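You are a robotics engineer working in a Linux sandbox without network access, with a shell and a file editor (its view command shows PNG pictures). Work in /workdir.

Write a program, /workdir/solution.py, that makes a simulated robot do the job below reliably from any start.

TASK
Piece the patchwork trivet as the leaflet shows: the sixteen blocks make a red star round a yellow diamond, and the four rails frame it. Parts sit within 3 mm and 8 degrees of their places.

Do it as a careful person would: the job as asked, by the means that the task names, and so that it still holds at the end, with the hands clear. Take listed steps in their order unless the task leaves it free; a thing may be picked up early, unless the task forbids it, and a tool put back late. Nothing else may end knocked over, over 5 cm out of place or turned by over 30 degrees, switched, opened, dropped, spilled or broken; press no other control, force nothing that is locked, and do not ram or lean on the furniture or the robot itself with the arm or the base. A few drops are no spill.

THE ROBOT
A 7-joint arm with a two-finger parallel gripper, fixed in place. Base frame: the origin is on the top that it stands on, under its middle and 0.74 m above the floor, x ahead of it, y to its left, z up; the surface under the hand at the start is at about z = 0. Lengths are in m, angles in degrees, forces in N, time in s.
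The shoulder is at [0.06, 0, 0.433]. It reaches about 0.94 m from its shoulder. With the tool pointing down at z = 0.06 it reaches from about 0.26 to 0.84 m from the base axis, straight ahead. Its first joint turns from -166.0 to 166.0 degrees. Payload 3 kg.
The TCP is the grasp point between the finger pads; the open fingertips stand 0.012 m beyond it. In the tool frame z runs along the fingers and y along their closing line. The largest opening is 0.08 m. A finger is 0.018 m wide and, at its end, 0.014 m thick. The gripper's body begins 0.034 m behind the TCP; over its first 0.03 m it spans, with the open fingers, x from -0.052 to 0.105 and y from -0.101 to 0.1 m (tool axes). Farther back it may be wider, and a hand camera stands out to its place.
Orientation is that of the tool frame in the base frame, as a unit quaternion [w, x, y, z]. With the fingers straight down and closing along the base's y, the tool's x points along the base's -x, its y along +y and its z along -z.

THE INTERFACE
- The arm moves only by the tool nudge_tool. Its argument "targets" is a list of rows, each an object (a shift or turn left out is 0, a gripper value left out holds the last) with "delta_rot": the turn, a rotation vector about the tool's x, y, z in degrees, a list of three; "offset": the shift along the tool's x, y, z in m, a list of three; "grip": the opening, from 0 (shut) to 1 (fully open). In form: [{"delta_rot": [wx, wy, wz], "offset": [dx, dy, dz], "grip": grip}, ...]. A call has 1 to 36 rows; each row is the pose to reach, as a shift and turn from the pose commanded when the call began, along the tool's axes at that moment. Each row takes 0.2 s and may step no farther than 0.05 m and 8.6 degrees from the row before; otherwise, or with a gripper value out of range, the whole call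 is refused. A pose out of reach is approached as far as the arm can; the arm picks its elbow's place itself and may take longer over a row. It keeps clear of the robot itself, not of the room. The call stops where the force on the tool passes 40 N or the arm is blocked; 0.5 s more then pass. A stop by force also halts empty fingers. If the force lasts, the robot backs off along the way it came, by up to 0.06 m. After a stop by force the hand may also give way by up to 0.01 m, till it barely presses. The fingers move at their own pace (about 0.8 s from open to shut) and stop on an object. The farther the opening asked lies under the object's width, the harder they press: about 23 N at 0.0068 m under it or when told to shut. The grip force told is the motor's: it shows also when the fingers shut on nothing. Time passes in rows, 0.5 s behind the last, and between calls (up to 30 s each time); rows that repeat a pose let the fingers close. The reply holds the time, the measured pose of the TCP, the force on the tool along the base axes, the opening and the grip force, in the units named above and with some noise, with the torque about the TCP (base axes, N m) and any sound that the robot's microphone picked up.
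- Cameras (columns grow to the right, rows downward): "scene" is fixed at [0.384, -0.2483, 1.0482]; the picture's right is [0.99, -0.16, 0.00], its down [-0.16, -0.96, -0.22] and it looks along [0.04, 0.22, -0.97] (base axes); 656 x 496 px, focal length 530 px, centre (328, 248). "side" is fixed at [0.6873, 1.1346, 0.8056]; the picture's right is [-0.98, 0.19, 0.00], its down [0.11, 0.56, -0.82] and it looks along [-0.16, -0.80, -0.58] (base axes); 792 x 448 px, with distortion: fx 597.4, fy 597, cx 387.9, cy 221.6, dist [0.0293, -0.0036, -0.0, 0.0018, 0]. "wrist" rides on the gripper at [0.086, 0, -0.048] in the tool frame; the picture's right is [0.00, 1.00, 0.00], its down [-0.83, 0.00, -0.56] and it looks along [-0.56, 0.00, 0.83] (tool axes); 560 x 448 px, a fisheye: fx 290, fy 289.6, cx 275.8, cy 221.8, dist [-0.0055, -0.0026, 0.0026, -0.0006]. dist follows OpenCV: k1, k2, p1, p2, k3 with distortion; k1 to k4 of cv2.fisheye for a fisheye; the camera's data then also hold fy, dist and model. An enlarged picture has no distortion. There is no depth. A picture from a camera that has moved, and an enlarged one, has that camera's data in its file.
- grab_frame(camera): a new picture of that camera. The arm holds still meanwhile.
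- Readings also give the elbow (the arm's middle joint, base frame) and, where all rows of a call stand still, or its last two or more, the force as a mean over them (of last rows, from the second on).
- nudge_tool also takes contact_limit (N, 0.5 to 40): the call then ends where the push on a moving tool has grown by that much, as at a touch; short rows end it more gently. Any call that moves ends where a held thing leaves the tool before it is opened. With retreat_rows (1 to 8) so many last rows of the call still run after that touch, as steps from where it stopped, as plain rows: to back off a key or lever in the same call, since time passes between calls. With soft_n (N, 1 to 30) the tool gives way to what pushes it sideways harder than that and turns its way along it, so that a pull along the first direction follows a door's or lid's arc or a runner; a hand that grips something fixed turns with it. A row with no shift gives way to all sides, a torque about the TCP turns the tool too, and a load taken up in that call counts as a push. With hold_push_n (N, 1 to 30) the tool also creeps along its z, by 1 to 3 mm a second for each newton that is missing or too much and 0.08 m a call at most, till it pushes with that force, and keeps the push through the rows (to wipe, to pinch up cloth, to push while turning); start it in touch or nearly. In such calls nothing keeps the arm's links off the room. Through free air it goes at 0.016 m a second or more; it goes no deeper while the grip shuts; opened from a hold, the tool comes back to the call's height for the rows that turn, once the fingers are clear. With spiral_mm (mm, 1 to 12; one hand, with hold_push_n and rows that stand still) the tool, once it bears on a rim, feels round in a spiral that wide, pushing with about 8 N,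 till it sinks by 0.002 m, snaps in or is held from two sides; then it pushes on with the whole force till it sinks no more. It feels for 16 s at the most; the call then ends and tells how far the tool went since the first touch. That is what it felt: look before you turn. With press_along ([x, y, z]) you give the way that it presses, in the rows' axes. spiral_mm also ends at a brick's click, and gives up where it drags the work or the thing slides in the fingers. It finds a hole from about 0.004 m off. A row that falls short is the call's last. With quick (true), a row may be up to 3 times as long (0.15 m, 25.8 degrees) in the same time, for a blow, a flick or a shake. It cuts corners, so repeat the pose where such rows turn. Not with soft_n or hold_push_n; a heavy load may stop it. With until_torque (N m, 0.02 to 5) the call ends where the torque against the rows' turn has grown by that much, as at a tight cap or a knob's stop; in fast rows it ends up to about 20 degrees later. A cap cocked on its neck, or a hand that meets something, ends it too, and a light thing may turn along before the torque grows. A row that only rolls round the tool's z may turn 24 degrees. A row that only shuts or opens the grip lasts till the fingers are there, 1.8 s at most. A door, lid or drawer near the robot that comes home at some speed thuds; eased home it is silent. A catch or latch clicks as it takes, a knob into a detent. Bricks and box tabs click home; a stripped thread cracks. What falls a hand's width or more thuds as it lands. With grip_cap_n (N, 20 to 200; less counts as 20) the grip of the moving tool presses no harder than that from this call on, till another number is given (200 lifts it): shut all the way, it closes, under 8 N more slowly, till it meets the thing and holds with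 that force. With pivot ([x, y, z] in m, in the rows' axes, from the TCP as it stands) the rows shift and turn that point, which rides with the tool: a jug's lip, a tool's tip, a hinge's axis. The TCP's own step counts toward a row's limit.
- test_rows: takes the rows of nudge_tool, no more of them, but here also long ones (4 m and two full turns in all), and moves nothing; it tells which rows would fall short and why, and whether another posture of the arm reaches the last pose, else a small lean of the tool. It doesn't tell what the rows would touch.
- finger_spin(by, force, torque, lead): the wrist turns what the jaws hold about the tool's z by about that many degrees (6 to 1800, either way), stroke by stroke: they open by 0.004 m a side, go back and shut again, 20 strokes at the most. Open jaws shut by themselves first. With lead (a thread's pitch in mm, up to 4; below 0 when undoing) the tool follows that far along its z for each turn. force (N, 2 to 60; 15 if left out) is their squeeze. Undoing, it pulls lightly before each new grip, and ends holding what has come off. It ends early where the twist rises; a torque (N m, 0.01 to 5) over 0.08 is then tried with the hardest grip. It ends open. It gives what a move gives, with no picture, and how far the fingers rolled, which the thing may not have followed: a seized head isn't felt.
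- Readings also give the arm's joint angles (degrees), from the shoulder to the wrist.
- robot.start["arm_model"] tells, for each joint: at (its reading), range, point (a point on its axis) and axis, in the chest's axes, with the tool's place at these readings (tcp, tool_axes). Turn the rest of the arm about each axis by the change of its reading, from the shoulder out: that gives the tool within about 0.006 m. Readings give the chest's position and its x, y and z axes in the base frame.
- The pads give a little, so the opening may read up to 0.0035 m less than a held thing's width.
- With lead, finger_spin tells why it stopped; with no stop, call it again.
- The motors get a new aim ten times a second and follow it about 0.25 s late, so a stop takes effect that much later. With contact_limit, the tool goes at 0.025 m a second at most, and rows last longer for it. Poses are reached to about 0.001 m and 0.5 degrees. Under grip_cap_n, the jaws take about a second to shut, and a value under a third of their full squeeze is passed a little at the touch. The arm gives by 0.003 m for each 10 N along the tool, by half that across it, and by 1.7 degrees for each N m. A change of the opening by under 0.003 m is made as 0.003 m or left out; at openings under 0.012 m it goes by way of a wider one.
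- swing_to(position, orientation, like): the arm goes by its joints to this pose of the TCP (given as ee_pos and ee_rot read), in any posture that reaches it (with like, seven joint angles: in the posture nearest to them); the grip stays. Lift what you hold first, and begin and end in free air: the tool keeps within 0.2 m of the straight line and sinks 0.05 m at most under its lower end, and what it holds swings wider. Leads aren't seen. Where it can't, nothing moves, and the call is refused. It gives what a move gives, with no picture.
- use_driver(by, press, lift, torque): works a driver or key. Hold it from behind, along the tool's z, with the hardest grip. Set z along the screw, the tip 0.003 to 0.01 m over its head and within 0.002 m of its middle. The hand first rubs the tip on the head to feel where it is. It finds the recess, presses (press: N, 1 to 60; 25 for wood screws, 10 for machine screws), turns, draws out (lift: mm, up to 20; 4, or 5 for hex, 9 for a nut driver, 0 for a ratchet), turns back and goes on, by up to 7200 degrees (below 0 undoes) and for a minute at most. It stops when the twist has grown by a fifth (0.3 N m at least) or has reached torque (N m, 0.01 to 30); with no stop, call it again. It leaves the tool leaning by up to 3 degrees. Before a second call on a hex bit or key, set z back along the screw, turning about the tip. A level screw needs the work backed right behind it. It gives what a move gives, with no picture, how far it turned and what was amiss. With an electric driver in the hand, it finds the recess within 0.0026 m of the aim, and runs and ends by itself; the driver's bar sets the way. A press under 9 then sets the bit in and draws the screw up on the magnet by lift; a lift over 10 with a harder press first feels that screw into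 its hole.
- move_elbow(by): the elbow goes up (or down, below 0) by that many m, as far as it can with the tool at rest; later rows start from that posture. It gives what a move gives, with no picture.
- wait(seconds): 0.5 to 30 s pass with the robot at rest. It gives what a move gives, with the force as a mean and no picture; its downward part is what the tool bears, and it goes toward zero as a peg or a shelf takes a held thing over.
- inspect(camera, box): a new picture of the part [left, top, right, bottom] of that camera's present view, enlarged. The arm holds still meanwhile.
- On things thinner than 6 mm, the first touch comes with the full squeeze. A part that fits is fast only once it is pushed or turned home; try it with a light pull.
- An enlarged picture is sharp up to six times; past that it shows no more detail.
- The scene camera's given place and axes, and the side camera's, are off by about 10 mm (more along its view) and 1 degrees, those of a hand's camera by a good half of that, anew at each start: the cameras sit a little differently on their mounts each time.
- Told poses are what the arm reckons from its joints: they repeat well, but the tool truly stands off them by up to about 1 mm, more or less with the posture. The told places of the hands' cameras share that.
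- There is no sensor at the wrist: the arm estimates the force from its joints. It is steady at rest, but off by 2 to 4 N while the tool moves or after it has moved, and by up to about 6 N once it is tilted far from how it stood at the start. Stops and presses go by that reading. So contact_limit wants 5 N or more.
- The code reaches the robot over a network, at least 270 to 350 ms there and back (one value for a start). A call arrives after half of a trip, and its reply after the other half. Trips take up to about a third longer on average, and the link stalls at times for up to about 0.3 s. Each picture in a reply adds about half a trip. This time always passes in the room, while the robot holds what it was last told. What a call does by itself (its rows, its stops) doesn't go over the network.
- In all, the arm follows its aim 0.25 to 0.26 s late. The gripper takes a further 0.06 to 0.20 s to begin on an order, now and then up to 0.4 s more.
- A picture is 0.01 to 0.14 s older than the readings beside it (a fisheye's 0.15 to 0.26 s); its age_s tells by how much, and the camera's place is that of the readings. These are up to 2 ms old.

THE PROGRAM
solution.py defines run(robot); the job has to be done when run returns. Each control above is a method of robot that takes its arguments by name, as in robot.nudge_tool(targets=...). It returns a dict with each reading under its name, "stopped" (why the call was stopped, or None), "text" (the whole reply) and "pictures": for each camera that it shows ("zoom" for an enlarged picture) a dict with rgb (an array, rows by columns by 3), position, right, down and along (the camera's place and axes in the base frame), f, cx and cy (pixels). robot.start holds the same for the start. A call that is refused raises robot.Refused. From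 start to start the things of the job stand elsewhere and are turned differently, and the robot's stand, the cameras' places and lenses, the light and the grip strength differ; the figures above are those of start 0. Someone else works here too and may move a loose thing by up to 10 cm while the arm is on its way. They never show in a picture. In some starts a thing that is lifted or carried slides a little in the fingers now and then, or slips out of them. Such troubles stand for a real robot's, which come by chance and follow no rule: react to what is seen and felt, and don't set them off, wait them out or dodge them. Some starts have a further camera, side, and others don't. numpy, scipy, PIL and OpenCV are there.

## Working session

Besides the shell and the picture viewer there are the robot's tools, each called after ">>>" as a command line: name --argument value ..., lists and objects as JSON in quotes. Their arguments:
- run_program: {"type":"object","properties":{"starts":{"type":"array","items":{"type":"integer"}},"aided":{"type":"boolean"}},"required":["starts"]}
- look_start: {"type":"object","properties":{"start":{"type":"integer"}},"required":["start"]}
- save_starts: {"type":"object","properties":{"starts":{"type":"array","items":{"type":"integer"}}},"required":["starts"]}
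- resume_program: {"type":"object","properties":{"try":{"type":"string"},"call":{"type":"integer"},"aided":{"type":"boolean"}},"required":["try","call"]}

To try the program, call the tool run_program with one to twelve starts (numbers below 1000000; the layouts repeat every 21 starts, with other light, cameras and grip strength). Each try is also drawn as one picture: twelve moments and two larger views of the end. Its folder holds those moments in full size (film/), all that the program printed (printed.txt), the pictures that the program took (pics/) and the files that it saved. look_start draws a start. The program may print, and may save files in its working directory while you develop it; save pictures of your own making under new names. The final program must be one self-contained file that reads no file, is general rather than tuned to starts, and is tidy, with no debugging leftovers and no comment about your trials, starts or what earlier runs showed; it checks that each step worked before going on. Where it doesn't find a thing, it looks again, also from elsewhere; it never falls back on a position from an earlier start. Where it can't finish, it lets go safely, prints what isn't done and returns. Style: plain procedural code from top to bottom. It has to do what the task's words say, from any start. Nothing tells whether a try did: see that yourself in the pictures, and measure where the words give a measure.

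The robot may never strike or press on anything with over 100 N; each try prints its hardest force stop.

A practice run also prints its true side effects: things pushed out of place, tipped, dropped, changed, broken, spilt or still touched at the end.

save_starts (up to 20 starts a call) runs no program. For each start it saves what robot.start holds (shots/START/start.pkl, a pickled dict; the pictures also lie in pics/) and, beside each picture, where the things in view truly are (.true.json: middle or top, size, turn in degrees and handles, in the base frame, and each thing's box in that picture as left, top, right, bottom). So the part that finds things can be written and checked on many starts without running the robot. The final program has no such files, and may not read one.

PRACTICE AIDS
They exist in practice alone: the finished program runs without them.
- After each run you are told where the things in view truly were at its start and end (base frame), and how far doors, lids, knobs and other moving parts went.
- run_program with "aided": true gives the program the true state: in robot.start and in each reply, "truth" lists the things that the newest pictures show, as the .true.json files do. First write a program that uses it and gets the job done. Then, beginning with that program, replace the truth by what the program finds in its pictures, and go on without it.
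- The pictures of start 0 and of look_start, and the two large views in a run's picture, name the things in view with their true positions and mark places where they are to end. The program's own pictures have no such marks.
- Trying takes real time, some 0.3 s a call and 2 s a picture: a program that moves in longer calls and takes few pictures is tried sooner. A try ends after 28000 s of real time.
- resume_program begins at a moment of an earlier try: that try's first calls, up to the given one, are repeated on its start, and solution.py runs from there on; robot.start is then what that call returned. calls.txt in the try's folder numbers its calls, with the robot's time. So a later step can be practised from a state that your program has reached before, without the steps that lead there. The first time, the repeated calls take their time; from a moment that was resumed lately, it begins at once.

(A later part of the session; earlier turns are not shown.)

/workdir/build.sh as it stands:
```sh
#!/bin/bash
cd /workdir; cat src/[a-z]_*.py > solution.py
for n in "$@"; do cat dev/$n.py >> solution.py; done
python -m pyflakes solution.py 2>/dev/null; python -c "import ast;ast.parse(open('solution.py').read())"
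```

>>> run_program --starts '[424,426,428]' --aided false

```text
start 424: the program ran to its end; ended at 1124 s after 641 calls; force stops 0; side effects: none; picture: runs/047_start424/film.png
truly, at the start (base frame, m): trivet backboard middle [0.536, 0.048, 0.013], turned -132.0 degrees; cream quilt block middle [0.811, 0.32, 0.015], turned 134.0 degrees; red and cream quilt block middle [0.644, 0.398, 0.015], turned -137.0 degrees; red and cream quilt block middle [0.752, 0.39, 0.015], turned 43.0 degrees; cream quilt block middle [0.6, 0.224, 0.015], turned -176.0 degrees; red and cream quilt block middle [0.787, 0.193, 0.015], turned 76.0 degrees; blue and yellow quilt block middle [0.34, -0.028, 0.015], turned -40.0 degrees; blue and yellow quilt block middle [0.872, 0.225, 0.015], turned -131.0 degrees; red and cream quilt block middle [0.698, 0.313, 0.015], turned 46.0 degrees; red and cream quilt block middle [0.751, 0.26, 0.015], turned 42.0 degrees; blue and yellow quilt block middle [0.394, -0.08, 0.015], turned 47.0 degrees; blue and yellow quilt block middle [0.297, 0.048, 0.015], turned -126.0 degrees; red and cream quilt block middle [0.739, 0.129, 0.015], turned -167.0 degrees; cream quilt block middle [0.449, -0.131, 0.015], turned 137.0 degrees; red and cream quilt block middle [0.691, 0.2, 0.015], turned -137.0 degrees; red and cream quilt block middle [0.705, 0.426, 0.015], turned -47.0 degrees
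truly, at the end (base frame, m): trivet backboard middle [0.513, 0.068, 0.013], turned -124.0 degrees; cream quilt block middle [0.418, 0.05, 0.018], turned 146.0 degrees; red and cream quilt block middle [0.456, 0.023, 0.018], turned -124.0 degrees; red and cream quilt block middle [0.444, 0.088, 0.018], turned 55.0 degrees; cream quilt block middle [0.61, 0.085, 0.018], turned 146.0 degrees; red and cream quilt block middle [0.572, 0.112, 0.018], turned 55.0 degrees; blue and yellow quilt block middle [0.52, 0.036, 0.018], turned 56.0 degrees; blue and yellow quilt block middle [0.482, 0.061, 0.018], turned -34.0 degrees; red and cream quilt block middle [0.533, 0.137, 0.018], turned -34.0 degrees; red and cream quilt block middle [0.494, -0.003, 0.018], turned 146.0 degrees; blue and yellow quilt block middle [0.546, 0.073, 0.018], turned 146.0 degrees; blue and yellow quilt block middle [0.508, 0.1, 0.018], turned -124.0 degrees; red and cream quilt block middle [0.557, 0.009, 0.018], turned -34.0 degrees; cream quilt block middle [0.531, -0.029, 0.018], turned 145.0 degrees; red and cream quilt block middle [0.584, 0.047, 0.018], turned -125.0 degrees; red and cream quilt block middle [0.47, 0.126, 0.018], turned 147.0 degrees
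The trivet is pieced.

start 426: the program ran to its end; ended at 1016 s after 628 calls; force stops 0; side effects: none; picture: runs/047_start426/film.png
truly, at the start (base frame, m): trivet backboard middle [0.443, -0.016, 0.013], turned -48.0 degrees; cream quilt block middle [0.733, 0.25, 0.015], turned 135.0 degrees; red and cream quilt block middle [0.442, 0.428, 0.007], turned -87.0 degrees; red and cream quilt block middle [0.678, 0.301, 0.015], turned 137.0 degrees; cream quilt block middle [0.562, 0.178, 0.015], turned -130.0 degrees; red and cream quilt block middle [0.736, 0.1, 0.015], turned -54.0 degrees; blue and yellow quilt block middle [0.278, -0.108, 0.015], turned -40.0 degrees; blue and yellow quilt block middle [0.779, 0.169, 0.015], turned -168.0 degrees; red and cream quilt block middle [0.624, 0.249, 0.015], turned -29.0 degrees; red and cream quilt block middle [0.688, 0.142, 0.015], turned -139.0 degrees; blue and yellow quilt block middle [0.34, -0.154, 0.015], turned -29.0 degrees; blue and yellow quilt block middle [0.224, -0.057, 0.015], turned -41.0 degrees; red and cream quilt block middle [0.67, 0.075, 0.015], turned 137.0 degrees; cream quilt block middle [0.386, -0.224, 0.015], turned -37.0 degrees; red and cream quilt block middle [0.616, 0.126, 0.015], turned -135.0 degrees; red and cream quilt block middle [0.524, 0.519, 0.007], turned 87.0 degrees
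truly, at the end (base frame, m): trivet backboard middle [0.442, -0.004, 0.013], turned -48.0 degrees; cream quilt block middle [0.344, 0.001, 0.018], turned 132.0 degrees; red and cream quilt block middle [0.412, 0.063, 0.018], turned 132.0 degrees; red and cream quilt block middle [0.375, -0.033, 0.018], turned -138.0 degrees; cream quilt block middle [0.447, 0.093, 0.018], turned -138.0 degrees; red and cream quilt block middle [0.478, 0.059, 0.018], turned -48.0 degrees; blue and yellow quilt block middle [0.409, -0.002, 0.018], turned -48.0 degrees; blue and yellow quilt block middle [0.443, 0.029, 0.018], turned -138.0 degrees; red and cream quilt block middle [0.508, 0.025, 0.018], turned 42.0 degrees; red and cream quilt block middle [0.471, -0.071, 0.018], turned -46.0 degrees; blue and yellow quilt block middle [0.475, -0.006, 0.018], turned 132.0 degrees; blue and yellow quilt block middle [0.441, -0.036, 0.018], turned 43.0 degrees; red and cream quilt block middle [0.406, -0.067, 0.018], turned 132.0 degrees; cream quilt block middle [0.539, -0.009, 0.018], turned 42.0 degrees; red and cream quilt block middle [0.505, -0.04, 0.018], turned -138.0 degrees; red and cream quilt block middle [0.379, 0.032, 0.018], turned 42.0 degrees
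Trouble with a red part: it slipped out of the fingers
The trivet is pieced.

start 428: the program ran to its end; ended at 1276 s after 739 calls; force stops 1, the hardest at 40 N; side effects: none; picture: runs/047_start428/film.png
truly, at the start (base frame, m): trivet backboard middle [0.501, 0.016, 0.013], turned 144.0 degrees; cream quilt block middle [0.776, 0.284, 0.015], turned 134.0 degrees; red and cream quilt block middle [0.415, 0.394, 0.007], turned 74.0 degrees; red and cream quilt block middle [0.723, 0.337, 0.015], turned 135.0 degrees; cream quilt block middle [0.569, 0.212, 0.015], turned 20.0 degrees; red and cream quilt block middle [0.769, 0.171, 0.015], turned -44.0 degrees; blue and yellow quilt block middle [0.304, -0.082, 0.015], turned -43.0 degrees; blue and yellow quilt block middle [0.854, 0.247, 0.015], turned -55.0 degrees; red and cream quilt block middle [0.648, 0.313, 0.015], turned -77.0 degrees; red and cream quilt block middle [0.716, 0.224, 0.015], turned 42.0 degrees; blue and yellow quilt block middle [0.356, -0.136, 0.015], turned 44.0 degrees; blue and yellow quilt block middle [0.252, -0.028, 0.015], turned -43.0 degrees; red and cream quilt block middle [0.709, 0.111, 0.015], turned 136.0 degrees; cream quilt block middle [0.435, -0.195, 0.015], turned -129.0 degrees; red and cream quilt block middle [0.656, 0.164, 0.015], turned -137.0 degrees; red and cream quilt block middle [0.608, 0.38, 0.015], turned -60.0 degrees
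truly, at the end (base frame, m): trivet backboard middle [0.461, 0.056, 0.013], turned 144.0 degrees; cream quilt block middle [0.447, 0.152, 0.018], turned -125.0 degrees; red and cream quilt block middle [0.401, 0.014, 0.018], turned -127.0 degrees; red and cream quilt block middle [0.392, 0.079, 0.018], turned 54.0 degrees; cream quilt block middle [0.558, 0.07, 0.018], turned 142.0 degrees; red and cream quilt block middle [0.484, 0.125, 0.018], turned -36.0 degrees; blue and yellow quilt block middle [0.467, 0.024, 0.018], turned 54.0 degrees; blue and yellow quilt block middle [0.429, 0.051, 0.018], turned -36.0 degrees; red and cream quilt block middle [0.439, -0.013, 0.018], turned 142.0 degrees; red and cream quilt block middle [0.521, 0.098, 0.018], turned 54.0 degrees; blue and yellow quilt block middle [0.494, 0.061, 0.018], turned 143.0 degrees; blue and yellow quilt block middle [0.456, 0.088, 0.018], turned -126.0 degrees; red and cream quilt block middle [0.503, -0.004, 0.018], turned -38.0 degrees; cream quilt block middle [0.476, -0.04, 0.018], turned -128.0 degrees; red and cream quilt block middle [0.53, 0.033, 0.018], turned -126.0 degrees; red and cream quilt block middle [0.419, 0.115, 0.018], turned 144.0 degrees
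Trouble with a red part: it slipped out of the fingers
Trouble with a cream part: it slipped out of the fingers
Trouble with a cream part: it slipped out of the fingers
Trouble with a rail part: it slipped out of the fingers
The trivet is pieced.
```

```bash
cd /workdir; grep -n -B12 -A8 "STOPPED" runs/047_start428/out.txt | cut -c1-230 | head -90; echo; grep -n -E "slide|make_room" runs/047_start428/out.txt | cut -c1-200; echo; grep -n -E "STOPPED" runs/047_start42[46]/out.txt | cut -c1-260
```

```text
33- 158|  160 measure_grip -> (True, 'v30', '(0.6 0.4 6.8 r[  0.5   0.1 179.7])')
34- 159|  160 board_is_there -> (True, 'v31', '(462.5 56.2 11.4 y-126.6 t0.0)')
35- 163|  165 lower_onto_seat -> (True, '(532.0 34.3 38.6 y-126.3 t0.7)', '(0.1 0.5 6.3 y0.1 t0.4)')
36- 169|  173 touch_down -> 25.5
37- 171|  174 press_home -> 
38- 171|  174 let_go -> True
39- 171|  174 fill ('=========', 2, 'red')
40- 171|  174 pick ('red', '(710.7 111.4 21.0 y-44.8 t0.0)')
41- 176|  179 look_at_part -> (True, 'v32', '(710.4 111.8 22.2 y-44.4 t0.0)', '0.14')
42- 188|  192 grip_gently -> (True, 0.0444)
43- 188|  192 close_on -> (True, '(710.3 111.9 22.3 y-44.4 t0.0)')
44- 190|  194 pick -> (True, 0.0444, '(710.5 112.0 83.5 y135.6 t0.0)', '(-0.3 0.0 6.0 r[   0.   -0. -180.])')
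45: 192|  196 STOPPED the held thing left the tool; the commanded pose is now the measured one (691.1 95.5 80.5 y156.1 t0.2) [-1.0, -1.0, -0.4]
46- 192|  196 swing raised Slipped('it slipped out of the fingers')
47- 192|  196 travel failed it slipped out of the fingers (504.5 -3.6 67.4 y-36.6 t0.0) [  -0.   34.    0.  142.    0.    5. -144.]
48- 192|  196 lower_onto_seat raised Slipped('it slipped out of the fingers')
49- 192|  196 try_to_fill raised Slipped('it slipped out of the fingers')
50- 192|  196 recover (691.1 95.5 80.5 y156.1 t0.2)
51- 193|  197 search_near (('red',), array([691. ,  95.9,  80.3]))
52- 205|  204 tumbled_block -> (695.7 97.9 23.1 y-117.7 t2.0)
53- 205|  204 search_near -> ('v35', ['red(695.8 98.2 22.0 y-28.0 t0.0)'])
--
250- 782|  871 measure_grip -> (True, 'v87', '(1.2 0.4 6.3 r[ -0.1   0.1 -89.7])')
251- 784|  871 board_is_there -> (True, 'v88', '(462.4 55.0 11.4 y-126.6 t0.0)')
252- 788|  876 lower_onto_seat -> (True, '(392.7 78.8 38.1 y-36.8 t0.3)', '(-0.2 0.1 6.3 y0.1 t0.3)')
253- 795|  884 touch_down -> 25.8
254- 796|  885 press_home -> 
255- 796|  885 let_go -> True
256- 796|  885 fill ('=========', 15, 'cream')
257- 796|  885 pick ('cream', '(591.7 494.0 15.1 y33.0 t0.0)')
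258- 802|  891 look_at_part -> (True, 'v89', '(590.9 494.1 14.4 y33.1 t1.1)', '0.14')
259- 812|  904 grip_gently -> (True, 0.044)
260- 812|  904 close_on -> (True, '(591.0 494.0 14.6 y33.1 t0.0)')
261- 814|  906 pick -> (True, 0.044, '(591.4 493.8 75.4 y-57.0 t0.2)', '(0.5 -0.0 6.7 r[ 0. -0. 90.])')
262: 817|  908 STOPPED the held thing left the tool; the commanded pose is now the measured one (561.2 302.8 73.2 y-80.2 t0.2) [1.0, -0.5, -0.6]
263- 817|  908 swing raised Slipped('it slipped out of the fingers')
264- 817|  908 travel failed it slipped out of the fingers (366.1 41.1 68.2 y-126.6 t0.0) [  8.  29.   0. 164.   0. -13. -46.]
265- 817|  908 lower_onto_seat raised Slipped('it slipped out of the fingers')
266- 817|  908 try_to_fill raised Slipped('it slipped out of the fingers')
267- 817|  908 recover (561.2 302.8 73.2 y-80.2 t0.2)
268- 819|  910 search_near (('cream',), array([561.1, 303. ,  72.9]))
269- 833|  920 tumbled_block -> (559.1 302.1 22.2 y9.4 t0.4)
270- 833|  920 search_near -> ('v92', ['cream(559.3 301.5 22.0 y9.2 t0.0)'])
271- 833|  920 pick ('cream', '(559.3 301.5 22.0 y9.2 t0.0)')
272- 839|  926 look_at_part -> (True, 'v93', '(559.4 301.8 22.7 y9.1 t1.7)', '0.16')
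273- 855|  944 grip_gently -> (True, 0.044)
274- 855|  944 close_on -> (True, '(559.2 301.8 22.5 y9.1 t0.0)')
275: 857|  945 STOPPED stopped in row 5: the held thing left the tool; the commanded pose is now the measured one (558.9 302.5 83.7 y8.9 t0.3) [-1.3, -0.5, -0.5]
276- 857|  945 pick raised Slipped('it slipped out of the fingers')
277- 857|  945 fetch raised Slipped('it slipped out of the fingers')
278- 857|  945 try_to_fill raised Slipped('it slipped out of the fingers')
279- 857|  945 recover (558.9 302.5 83.7 y8.9 t0.3)
280- 858|  946 search_near (('cream',), array([558.9, 302.5,  83.7]))
281- 870|  954 tumbled_block -> (561.4 300.9 22.5 y9.2 t1.0)
282- 870|  954 search_near -> ('v96', ['cream(561.6 300.9 22.0 y9.0 t0.0)'])
283- 870|  954 pick ('cream', '(561.6 300.9 22.0 y9.0 t0.0)')
--
292- 910|  992 touch_down -> 25.4
293- 915|  993 press_home -> 
294- 915|  993 let_go -> True
295- 918|  996 board_is_there -> (True, 'v100', '(463.2 56.0 11.4 y-126.6 t0.0)')
296- 921|  999 board_is_there -> (True, 'v101', '(463.0 55.8 11.4 y-126.6 t0.0)')
297- 921|  999 check_trivet -> ('v101', [1, 1, 1, 1, 1, 1, 1, 1, 1, 1, 1, 1, 1, 1, 1, 1, 0, 0, 0, 0])
298- 921|  999 fill ('=========', 16, 'rail')
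299- 922|  999 pick ('rail', '(283.6 -154.4 20.2 y-46.1 t0.0)')
300- 927| 1004 look_at_part -> (True, 'v102', '(283.6 -154.3 20.3 y-46.0 t0.0)', '0.11')
301- 948| 1022 grip_gently -> (True, 0.0214)
302- 948| 1022 close_on -> (True, '(283.4 -153.7 22.5 y-46.0 t0.0)')
303- 951| 1024 pick -> (True, 0.0214, '(333.3 -188.6 64.1 y133.8 t0.1)', '(-0.8 0.0 5.4 r[  -0.    0. -180.])')
304: 953| 1026 STOPPED the held thing left the tool; the commanded pose is now the measured one (425.8 -146.2 63.1 y172.7 t0.8) [-1.3, -0.7, -1.1]
305- 953| 1026 swing raised Slipped('it slipped out of the fingers')
306- 953| 1026 travel failed it slipped out of the fingers (552.4 2.3 66.8 y-126.6 t0.0) [  0.  37.   0. 133.   0.  10. -53.]
307- 953| 1026 lower_onto_seat raised Slipped('it slipped out of the fingers')
308- 953| 1026 try_to_fill raised Slipped('it slipped out of the fingers')
309- 953| 1026 recover (425.8 -146.2 63.1 y172.7 t0.8)
310- 954| 1027 search_near (('rail',), array([ 424.9, -147.2,   63.2]))
311- 966| 1037 fallen_rail -> (411.4 -158.2 27.0 y165.6 t1.1)
312- 966| 1037 search_near -> ('v105', ['rail(408.9 -159.8 21.8 y-13.4 t0.0)'])
--
350-1150| 1167 measure_grip -> (True, 'v113', '(-1.3 0.3 5.3 r[-0.  -0.1 -0.2])')
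351-1151| 1167 board_is_there -> (True, 'v114', '(461.9 55.6 11.4 y-126.6 t0.0)')
352-1154| 1170 sink_swaying (np.float64(38.2), 0.0015)
353-1175| 1178 sink_swaying -> (None, '(371.4 107.6 37.5 y-126.4 t0.0)', [0.0, -1.3, -0.5])
354-1175| 1178 lower_onto_seat -> (True, '(371.4 107.6 37.5 y-126.4 t0.0)', '(0.3 0.3 6.8 y180.0 t0.1)')
355-1190| 1185 touch_down -> 25.8
356-1193| 1187 press_home -> 
357-1193| 1187 let_go -> (np.True_, 'v114')
358-1193| 1187 fill ('=========', 19, 'rail')
359-1193| 1187 move_out ('rail', '(172.8 -262.7 21.1 y-46.0 t0.0)')
360-1194| 1187 pick ('rail', '(172.8 -262.7 21.1 y-46.0 t0.0)')


runs/047_start426/out.txt:79: 292|  303 STOPPED stopped in row 5: the held thing left the tool; the commanded pose is now the measured one (511.4 13.1 41.1 y-48.2 t0.4) [1.3, 2.9, 2.2]
```

```bash
cd /workdir && sed -n 60,100p dev/shim.py
```

```text
_wrap('solve_mount', None, lambda r, *a: (len(a[0]), round(r[2] * 1000, 2)))
_feel = feel
def feel(goal, *a, **k):
    r = _feel(goal, *a, **k)
    if r and _tb.extract_stack()[-2].name in ('lower_onto_seat', 'slide_board'): say('MISS', _p(goal), _p(S['hand']), S['force'])
    return r
_wrap('check_trivet', None, lambda r: ('v%d' % (len(_LOG) - 1), [int(s['filled']) for s in S['seats']]))
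_wrap('set_aside', lambda *a: _p(S['hand']), lambda r, *a: (_p(S['hand']), S['parts'][-1]['kind'], _p(S['parts'][-1]['at'])))
_wrap('make_room', lambda s: [round(seating_costs(x, S['board'])[1].min(), 1) for x in s], lambda r, *a: _p(S['board']))
_wrap('slide_board', lambda s, h, j: (s * 1000, _p(h)))
_wrap('search_near', lambda p, *k: (k, np.array(p) * 1000), lambda r, p, *a: ('v%d' % (len(_LOG) - 1), [q['kind'] + _p(q['at']) for q in S['parts'] if apart(q['at'], pose(p)) < .13 and 'eye' in q][::-1][:3]))
_wrap('search_everywhere', lambda k: k, lambda r, *a: _parts())
_wrap('find_board_again', lambda: '', lambda r: _p(S['board']))
_wrap('recover', lambda: _p(S['hand']))
_wrap('fetch')
_wrap('press_home', None, lambda r, s: bool(r) if _tb.extract_stack()[-3].name != 'let_go' else '')
_wrap('go_above', None, lambda r, s: r)
_wrap('tumbled_block', None, lambda r, *a: r is not None and _p(r))
_wrap('fallen_rail', None, lambda r, *a: r is not None and _p(r))
_wrap('plan_drag', lambda p: (p['kind'], _p(p['at'])), lambda r, p: r and [_p(T) for T in r[0]])
_wrap('drag_out', None, lambda r, p: r)
_wrap('try_to_fill')
_wrap('lay_flat', lambda: '')
_wrap('release', lambda *a: _p(S['hand']))
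_run = run
def run(robot):
    try: _run(robot)
    except Exception:
        say(_tb.format_exc()); raise
    finally:
        _dump('Send.pkl')
    say('END')
```

```bash
cd /workdir && sed -n 1,22p runs/047_start428/out.txt | cut -c1-200; echo ...; grep -n "STOPPED" runs/047_start428/out.txt | cut -c1-260; echo; sed -n '358,420p' runs/047_start428/out.txt | cut -c1-260
```

```text
  54|   58 solve_mount -> (4, np.float64(0.17))
  57|   63 board_is_there -> (False, 'v20', '(502.2 16.5 11.0 y53.7 t0.0)')
  57|   63 find_board_again 
  62|   69 board_is_there -> (True, 'v22', '(463.1 55.7 11.0 y53.4 t0.0)')
  62|   69 find_board_again -> (463.1 55.7 11.0 y53.4 t0.0)
  65|   71 board_is_there -> (True, 'v23', '(462.3 55.7 11.0 y53.4 t0.0)')
  68|   77 touch_down -> 11.4
  69|   79 solve_mount -> (4, np.float64(0.17))
  69|   79 find_board_again 
  74|   84 board_is_there -> (True, 'v25', '(463.2 55.8 11.4 y53.4 t0.0)')
  74|   84 find_board_again -> (463.2 55.8 11.4 y53.4 t0.0)
  93|   84 survey -> ('(463.2 55.8 11.4 y-126.6 t0.0)', '0.0114', 20, 'cr(437 -195 19) cr(571 213 21) cr(592 494 15) re(416 395 14) bl(357 -136 21) re(657 164 23) re(650 313 21) cr(779 285 21) re(717 
  93|   84 fill ('=========', 0, 'cream')
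  93|   84 pick ('cream', '(570.8 212.6 20.9 y19.3 t0.0)')
 106|  104 look_at_part -> (True, 'v26', '(570.7 212.1 22.1 y19.6 t0.0)', '0.14')
 116|  116 grip_gently -> (True, 0.044)
 116|  116 close_on -> (True, '(570.6 212.6 22.7 y19.6 t0.0)')
 119|  119 pick -> (True, 0.044, '(571.2 212.5 83.0 y109.6 t0.1)', '(0.2 0.0 6.9 r[  0.   0. -90.])')
 122|  123 measure_grip (0.2 0.0 6.9 r[  0.   0. -90.])
 123|  123 measure_grip -> (True, 'v27', '(1.0 0.4 6.9 r[ -0.2   0.4 -90.1])')
 125|  123 board_is_there -> (True, 'v28', '(462.6 56.3 11.4 y-126.6 t0.0)')
 130|  130 lower_onto_seat -> (True, '(560.3 71.0 38.6 y-126.6 t0.3)', '(-0.3 0.0 6.3 y-0.1 t0.1)')
...
45: 192|  196 STOPPED the held thing left the tool; the commanded pose is now the measured one (691.1 95.5 80.5 y156.1 t0.2) [-1.0, -1.0, -0.4]
262: 817|  908 STOPPED the held thing left the tool; the commanded pose is now the measured one (561.2 302.8 73.2 y-80.2 t0.2) [1.0, -0.5, -0.6]
275: 857|  945 STOPPED stopped in row 5: the held thing left the tool; the commanded pose is now the measured one (558.9 302.5 83.7 y8.9 t0.3) [-1.3, -0.5, -0.5]
304: 953| 1026 STOPPED the held thing left the tool; the commanded pose is now the measured one (425.8 -146.2 63.1 y172.7 t0.8) [-1.3, -0.7, -1.1]
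362:1204| 1197 STOPPED stopped in row 7: the force on the tool passed its limit at 40 N (the readings are from after the stop); the commanded pose is now the measured one (118.1 -205.4 34.4 y-46.1 t0.3) [-0.6, -1.0, 0.0]

1193| 1187 fill ('=========', 19, 'rail')
1193| 1187 move_out ('rail', '(172.8 -262.7 21.1 y-46.0 t0.0)')
1194| 1187 pick ('rail', '(172.8 -262.7 21.1 y-46.0 t0.0)')
1200| 1192 look_at_part -> (True, 'v115', '(173.9 -263.0 21.7 y-45.9 t0.0)', '0.12')
1204| 1197 STOPPED stopped in row 7: the force on the tool passed its limit at 40 N (the readings are from after the stop); the commanded pose is now the measured one (118.1 -205.4 34.4 y-46.1 t0.3) [-0.6, -1.0, 0.0]
1222| 1210 grip_gently -> (True, 0.0216)
1222| 1210 close_on -> (True, '(173.9 -263.0 22.4 y-45.9 t0.0)')
1226| 1212 pick -> (True, 0.0216, '(117.8 -205.5 82.8 y-46.0 t0.1)', '(79.8 0.0 6.1 r[0. 0. 0.])')
1226| 1212 set_aside (117.8 -205.5 82.8 y-46.0 t0.1)
1252| 1226 release (427.1 324.0 20.7 y-120.1 t0.1)
1256| 1229 set_aside -> ('(426.5 324.7 75.5 y-120.1 t0.1)', 'rail', '(387.1 254.9 14.4 y-120.1 t0.0)')
1256| 1229 pick ('rail', '(387.1 254.9 14.4 y-120.1 t0.0)')
1260| 1232 look_at_part -> (True, 'v116', '(386.2 254.7 14.0 y-120.4 t0.0)', '0.15')
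1272| 1245 grip_gently -> (True, 0.0214)
1272| 1245 close_on -> (True, '(386.0 254.2 14.7 y-120.4 t0.0)')
1275| 1246 pick -> (True, 0.0214, '(386.7 254.2 73.9 y-120.1 t0.2)', '(0.1 -0.0 4.7 r[0. 0. 0.])')
1278| 1249 measure_grip (0.1 -0.0 4.7 r[0. 0. 0.])
1279| 1249 measure_grip -> (True, 'v117', '(-1.4 0.4 5.3 r[-0.   0.4 -0.3])')
1281| 1249 board_is_there -> (True, 'v118', '(462.2 55.7 11.4 y-126.6 t0.0)')
1283| 1251 sink_swaying (np.float64(38.3), 0.0015)
1305| 1259 sink_swaying -> (None, '(408.3 -33.3 38.4 y143.6 t0.1)', [0.2, -0.7, -0.4])
1305| 1259 lower_onto_seat -> (True, '(408.3 -33.3 38.4 y143.6 t0.1)', '(-0.0 -0.5 7.6 y-0.1 t0.4)')
1326| 1267 touch_down -> 25.7
1330| 1269 press_home -> 
1330| 1269 let_go -> (np.True_, 'v118')
1333| 1271 board_is_there -> (True, 'v119', '(462.3 56.2 11.4 y-126.6 t0.0)')
1337| 1274 board_is_there -> (True, 'v120', '(462.4 56.3 11.4 y-126.5 t0.0)')
1337| 1274 check_trivet -> ('v120', [1, 1, 1, 1, 1, 1, 1, 1, 1, 1, 1, 1, 1, 1, 1, 1, 1, 1, 1, 1])
1338| 1276 END
```

```bash
cd /workdir && grep -H -B1 -A2 "passed its limit" runs/0{2,3,4}*/out.txt | cut -c1-270 | sed 's/(the readings are from after the stop); the commanded pose is now the measured one//' | tail -90
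```

```text
--
runs/032_start214/out.txt- 922|  913 look_at_part -> (True, 'v92', '(322.3 -102.7 19.4 y-43.3 t0.0)', '0.15')
runs/032_start214/out.txt: 925|  918 STOPPED stopped in row 6: the force on the tool passed its limit at 42 N  (321.9 -102.0 37.1 y136.7 t12.0) [-2.5, 0.9, 0.2]
runs/032_start214/out.txt- 931|  927 grip_gently -> (True, 0.0211)
runs/032_start214/out.txt- 931|  927 close_on -> (True, '(322.4 -101.4 23.5 y-43.3 t0.0)')
--
runs/032_start214/out.txt-1324| 1300 look_at_part -> (True, 'v129', '(607.9 193.7 16.4 y-43.3 t0.0)', '0.16')
runs/032_start214/out.txt:1331| 1310 STOPPED stopped in row 4: the force on the tool passed its limit at 40 N  (609.0 192.4 20.6 y136.6 t0.4) [-2.5, 0.1, 2.1]
runs/032_start214/out.txt-1333| 1313 grip_gently -> (True, 0.0211)
runs/032_start214/out.txt-1333| 1313 close_on -> (True, '(608.9 192.6 14.6 y-43.3 t0.0)')
--
runs/032_start214/out.txt-1481| 1476 set_aside (406.5 255.0 77.8 y-120.3 t0.1)
runs/032_start214/out.txt:1489| 1483 STOPPED stopped in row 6: the force on the tool passed its limit at 40 N  (415.2 251.4 22.7 y-119.7 t0.0) [-0.4, 0.8, -1.2]
runs/032_start214/out.txt-1495| 1491 search_near (('rail',), array([415.2, 251.4,  19.7]))
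runs/032_start214/out.txt-1505| 1500 fallen_rail -> (399.0 261.5 22.0 y60.1 t0.1)
--
runs/032_start214/out.txt-2759| 2800 sink_swaying (np.float64(38.5), 0.0015)
runs/032_start214/out.txt:2767| 2805 STOPPED stopped in row 22: the force on the tool passed its limit at 40 N  (426.4 130.6 44.9 y-129.4 t0.5) [-0.7, 0.4, 0.6]
runs/032_start214/out.txt-2767| 2805 sink_swaying -> ('MISS', '(426.4 130.6 44.9 y-129.4 t0.5)', [-0.7, 0.4, 0.6])
runs/032_start214/out.txt-2770| 2806 measure_grip (-2.9 -0.3 6.2 r[0.  0.5 0. ])
--
runs/033_start208/out.txt- 534|  795 look_at_part -> (True, 'v77', '(232.3 233.6 14.0 y-86.2 t0.0)', '0.22')
runs/033_start208/out.txt: 536|  798 STOPPED stopped in row 4: the force on the tool passed its limit at 48 N  (228.6 294.1 34.6 y93.8 t0.3) [0.3, -0.1, -0.2]
runs/033_start208/out.txt- 536|  798 close_on -> (False, '(232.3 233.6 14.0 y-86.2 t0.0)')
runs/033_start208/out.txt- 537|  800 find_board_again 
--
runs/035_start202/out.txt- 510|  629 lower_onto_seat -> (True, '(460.8 8.4 39.5 y52.6 t11.5)', '(0.4 -0.1 6.6 y-0.0 t0.2)')
runs/035_start202/out.txt: 515|  636 STOPPED stopped in row 6: the force on the tool passed its limit at 40 N  (461.3 8.5 39.2 y52.5 t12.0) [0.8, 0.3, 0.1]
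runs/035_start202/out.txt- 515|  636 touch_down -> 25.6
runs/035_start202/out.txt- 515|  638 press_home -> 
--
runs/035_start202/out.txt-1390| 1556 pick ('rail', '(402.6 -79.3 17.7 y148.1 t3.1)')
runs/035_start202/out.txt:1404| 1571 STOPPED stopped in row 6: the force on the tool passed its limit at 40 N  (386.1 -69.4 28.7 y148.0 t2.4) [-0.2, 1.6, 1.1]
runs/035_start202/out.txt-1404| 1571 grip_gently -> (False, 0.0161)
runs/035_start202/out.txt-1405| 1572 close_on -> (False, '(402.6 -79.3 17.7 y148.1 t3.1)')
--
runs/035_start202/out.txt-1586| 1749 look_at_part -> (True, 'v158', '(392.7 -94.9 16.2 y-43.3 t0.0)', '0.17')
runs/035_start202/out.txt:1594| 1761 STOPPED stopped in row 5: the force on the tool passed its limit at 44 N  (405.4 -107.2 20.3 y-43.5 t0.0) [-0.7, 1.1, 1.3]
runs/035_start202/out.txt-1594| 1761 grip_gently -> (False, 0.0209)
runs/035_start202/out.txt-1595| 1762 close_on -> (False, '(391.6 -93.7 14.4 y-43.3 t0.0)')
--
runs/035_start204/out.txt-1313| 1517 go_above -> True
runs/035_start204/out.txt:1317| 1520 STOPPED stopped in row 5: the force on the tool passed its limit at 40 N  (338.9 70.8 53.0 y-135.1 t0.3) [-1.0, 1.7, 0.7]
runs/035_start204/out.txt-1322| 1522 touch_down -> 40.9
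runs/035_start204/out.txt-1325| 1523 press_home -> False
--
runs/035_start204/out.txt-1567| 1741 look_at_part -> (True, 'v176', '(353.8 -85.2 18.4 y-45.2 t0.0)', '0.15')
runs/035_start204/out.txt:1578| 1753 STOPPED stopped in row 4: the force on the tool passed its limit at 40 N  (352.1 -83.7 23.8 y-45.3 t0.0) [-1.0, 1.0, 0.6]
runs/035_start204/out.txt-1578| 1753 close_on -> (False, '(351.5 -83.2 14.7 y-45.2 t0.0)')
runs/035_start204/out.txt-1590| 1755 find_board_again 
--
runs/035_start204/out.txt-1632| 1809 look_at_part -> (True, 'v187', '(349.6 -105.3 16.9 y-48.1 t0.0)', '0.17')
runs/035_start204/out.txt:1638| 1819 STOPPED stopped in row 4: the force on the tool passed its limit at 40 N  (388.3 -149.3 20.8 y-48.2 t0.1) [-0.4, 1.3, -0.7]
runs/035_start204/out.txt-1641| 1823 grip_gently -> (True, 0.0208)
runs/035_start204/out.txt-1641| 1823 close_on -> (True, '(348.1 -103.8 15.3 y-48.1 t0.0)')
--
runs/035_start209/out.txt-1313| 1540 look_at_part -> (True, 'v150', '(315.3 169.4 15.8 y-179.9 t0.0)', '0.18')
runs/035_start209/out.txt:1320| 1551 STOPPED stopped in row 1: the force on the tool passed its limit at 40 N  (373.3 170.3 20.8 y0.1 t0.4) [1.0, 0.3, -0.9]
runs/035_start209/out.txt-1320| 1551 grip_gently -> (False, 0.03)
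runs/035_start209/out.txt-1321| 1552 close_on -> (False, '(314.0 169.4 14.8 y-179.9 t0.0)')
--
runs/035_start209/out.txt-1345| 1577 look_at_part -> (True, 'v156', '(315.1 169.6 16.0 y180.0 t0.0)', '0.15')
runs/035_start209/out.txt:1353| 1587 STOPPED stopped in row 4: the force on the tool passed its limit at 44 N  (333.7 169.7 20.4 y0.0 t0.1) [-0.9, 0.3, -1.6]
runs/035_start209/out.txt-1356| 1590 grip_gently -> (True, 0.021)
runs/035_start209/out.txt-1356| 1590 close_on -> (True, '(313.7 169.6 14.4 y180.0 t0.0)')
--
runs/035_start209/out.txt-1479| 1701 look_at_part -> (True, 'v168', '(343.4 172.7 17.3 y-1.1 t0.0)', '0.17')
runs/035_start209/out.txt:1486| 1712 STOPPED stopped in row 1: the force on the tool passed its limit at 40 N  (380.8 171.7 20.6 y-1.3 t0.2) [-0.3, -0.4, -1.6]
runs/035_start209/out.txt-1486| 1712 grip_gently -> (False, 0.0339)
runs/035_start209/out.txt-1487| 1713 close_on -> (False, '(340.3 172.7 14.5 y-1.1 t0.0)')
--
runs/035_start210/out.txt-1057| 1231 look_at_part -> (True, 'v114', '(225.7 -212.6 22.8 y-45.0 t0.0)', '0.17')
runs/035_start210/out.txt:1066| 1245 STOPPED stopped in row 1: the force on the tool passed its limit at 40 N  (224.9 -212.4 28.7 y-45.2 t0.1) [-0.3, -1.9, -0.9]
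runs/035_start210/out.txt-1066| 1245 grip_gently -> (False, 0.0207)
runs/035_start210/out.txt-1067| 1246 close_on -> (False, '(225.5 -212.3 22.6 y-45.0 t0.0)')
--
runs/035_start213/out.txt- 474|  616 look_at_part -> (True, 'v58', '(687.0 144.0 23.1 y141.5 t0.0)', '0.16')
runs/035_start213/out.txt: 477|  622 STOPPED stopped in row 8: the force on the tool passed its limit at 40 N  (687.2 144.4 34.8 y-128.6 t0.1) [-2.5, 0.7, 0.3]
runs/035_start213/out.txt- 481|  629 grip_gently -> (True, 0.044)
runs/035_start213/out.txt- 481|  629 close_on -> (True, '(687.1 144.2 22.8 y141.5 t0.0)')
--
runs/038_start318/out.txt- 119|  124 release (327.7 175.4 24.2 y-150.1 t40.0)
runs/038_start318/out.txt: 120|  125 STOPPED stopped in row 1: the force on the tool passed its limit at 40 N  (327.6 175.4 24.2 y-150.1 t40.0) [3.6, 1.1, 2.6]
runs/038_start318/out.txt- 121|  126 set_aside -> ('(327.7 175.4 79.8 y-150.0 t39.9)', 'blue', '(327.1 175.0 18.2 y119.8 t0.0)')
runs/038_start318/out.txt- 121|  126 pick ('cream', '(533.7 148.1 21.3 y47.9 t0.0)')
--
runs/047_start428/out.txt-1200| 1192 look_at_part -> (True, 'v115', '(173.9 -263.0 21.7 y-45.9 t0.0)', '0.12')
runs/047_start428/out.txt:1204| 1197 STOPPED stopped in row 7: the force on the tool passed its limit at 40 N  (118.1 -205.4 34.4 y-46.1 t0.3) [-0.6, -1.0, 0.0]
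runs/047_start428/out.txt-1222| 1210 grip_gently -> (True, 0.0216)
runs/047_start428/out.txt-1222| 1210 close_on -> (True, '(173.9 -263.0 22.4 y-45.9 t0.0)')
```

```bash
cd /workdir && awk '$2>1185 && $2<1215' runs/047_start428/calls.txt; cat dev/resume.py; cat dev/rl.sh
```

```text
691 1185.2 s nudge_tool
692 1186.6 s nudge_tool
693 1190.0 s swing_to
694 1192.4 s swing_to
695 1192.7 s inspect
696 1193.6 s test_rows
697 1195.2 s nudge_tool
698 1197.4 s nudge_tool
699 1198.5 s nudge_tool
700 1199.9 s nudge_tool
701 1201.5 s nudge_tool
702 1208.9 s nudge_tool
703 1209.9 s nudge_tool
704 1211.8 s nudge_tool

# resuming: robot.start has no picture and no arm model
_begin = begin
def begin(robot):
    if 'wrist' in (robot.start.get('pictures') or {}) and 'arm_model' in robot.start: return _begin(robot)
    start = dict(robot.grab_frame(camera='wrist')); start.update(robot.wait(seconds=0.5), pictures=start['pictures'])
    start.setdefault('arm_model', {'at': [-29.31, -5.21, -0.97, 149.57, -0.13, 35.65, -30.23], 'range': [[-164.0, 164.0], [-99.0, 99.0], [-164.0, 164.0], [6.0, 174.0], [-164.0, 164.0], [-33.0, 179.0], [-209.0, 119.0]], 'point': [[0.06, 0.0, 0.0], [0.06, 0.0, 0.0], [0.035, 0.014, 0.3147], [0.1059, -0.0274, 0.3222], [0.3573, -0.1736, 0.0582], [0.3573, -0.1736, 0.0582], [0.4334, -0.2178, -0.0488]], 'axis': [[0.0, 0.0, 1.0], [0.4895, 0.872, 0.0], [-0.0792, 0.0444, 0.9959], [0.5041, 0.8636, 0.0015], [0.5039, -0.2927, -0.8127], [0.5026, 0.8646, 0.0002], [0.0, 0.0003, -1.0]], 'slides': [False, False, False, False, False, False, False], 'tcp': [0.4334, -0.2178, -0.1488], 'tool_axes': [[-1.0, -0.001, 0.0], [-0.001, 1.0, 0.0003], [0.0, 0.0003, -1.0]]}); start['chest position'] = [0.0, 0.0001, 0.4331]
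    class R:
        def __getattr__(self, n): return start if n == 'start' else getattr(robot, n)
    _begin(R())
#!/bin/bash
# rl.sh RUN_startK from lines
awk '/=====.*rail/{p=1} p' runs/$1/out.txt | grep -v 'board_is_there\|find_board_again\|touch_down\|search_near (\|press_home -> *$\|measure_grip (\|try_to_fill\|sink_sway\|recover\|look_at_part' | cut -d'|' -f2- | cut -c1-${4:-170} | tail -n +${2:-1} | head -${3:-50}
```

```bash
cd /workdir && ./build.sh && cmp solution.py dev/solution_046.py && echo same
```

```text
same
```

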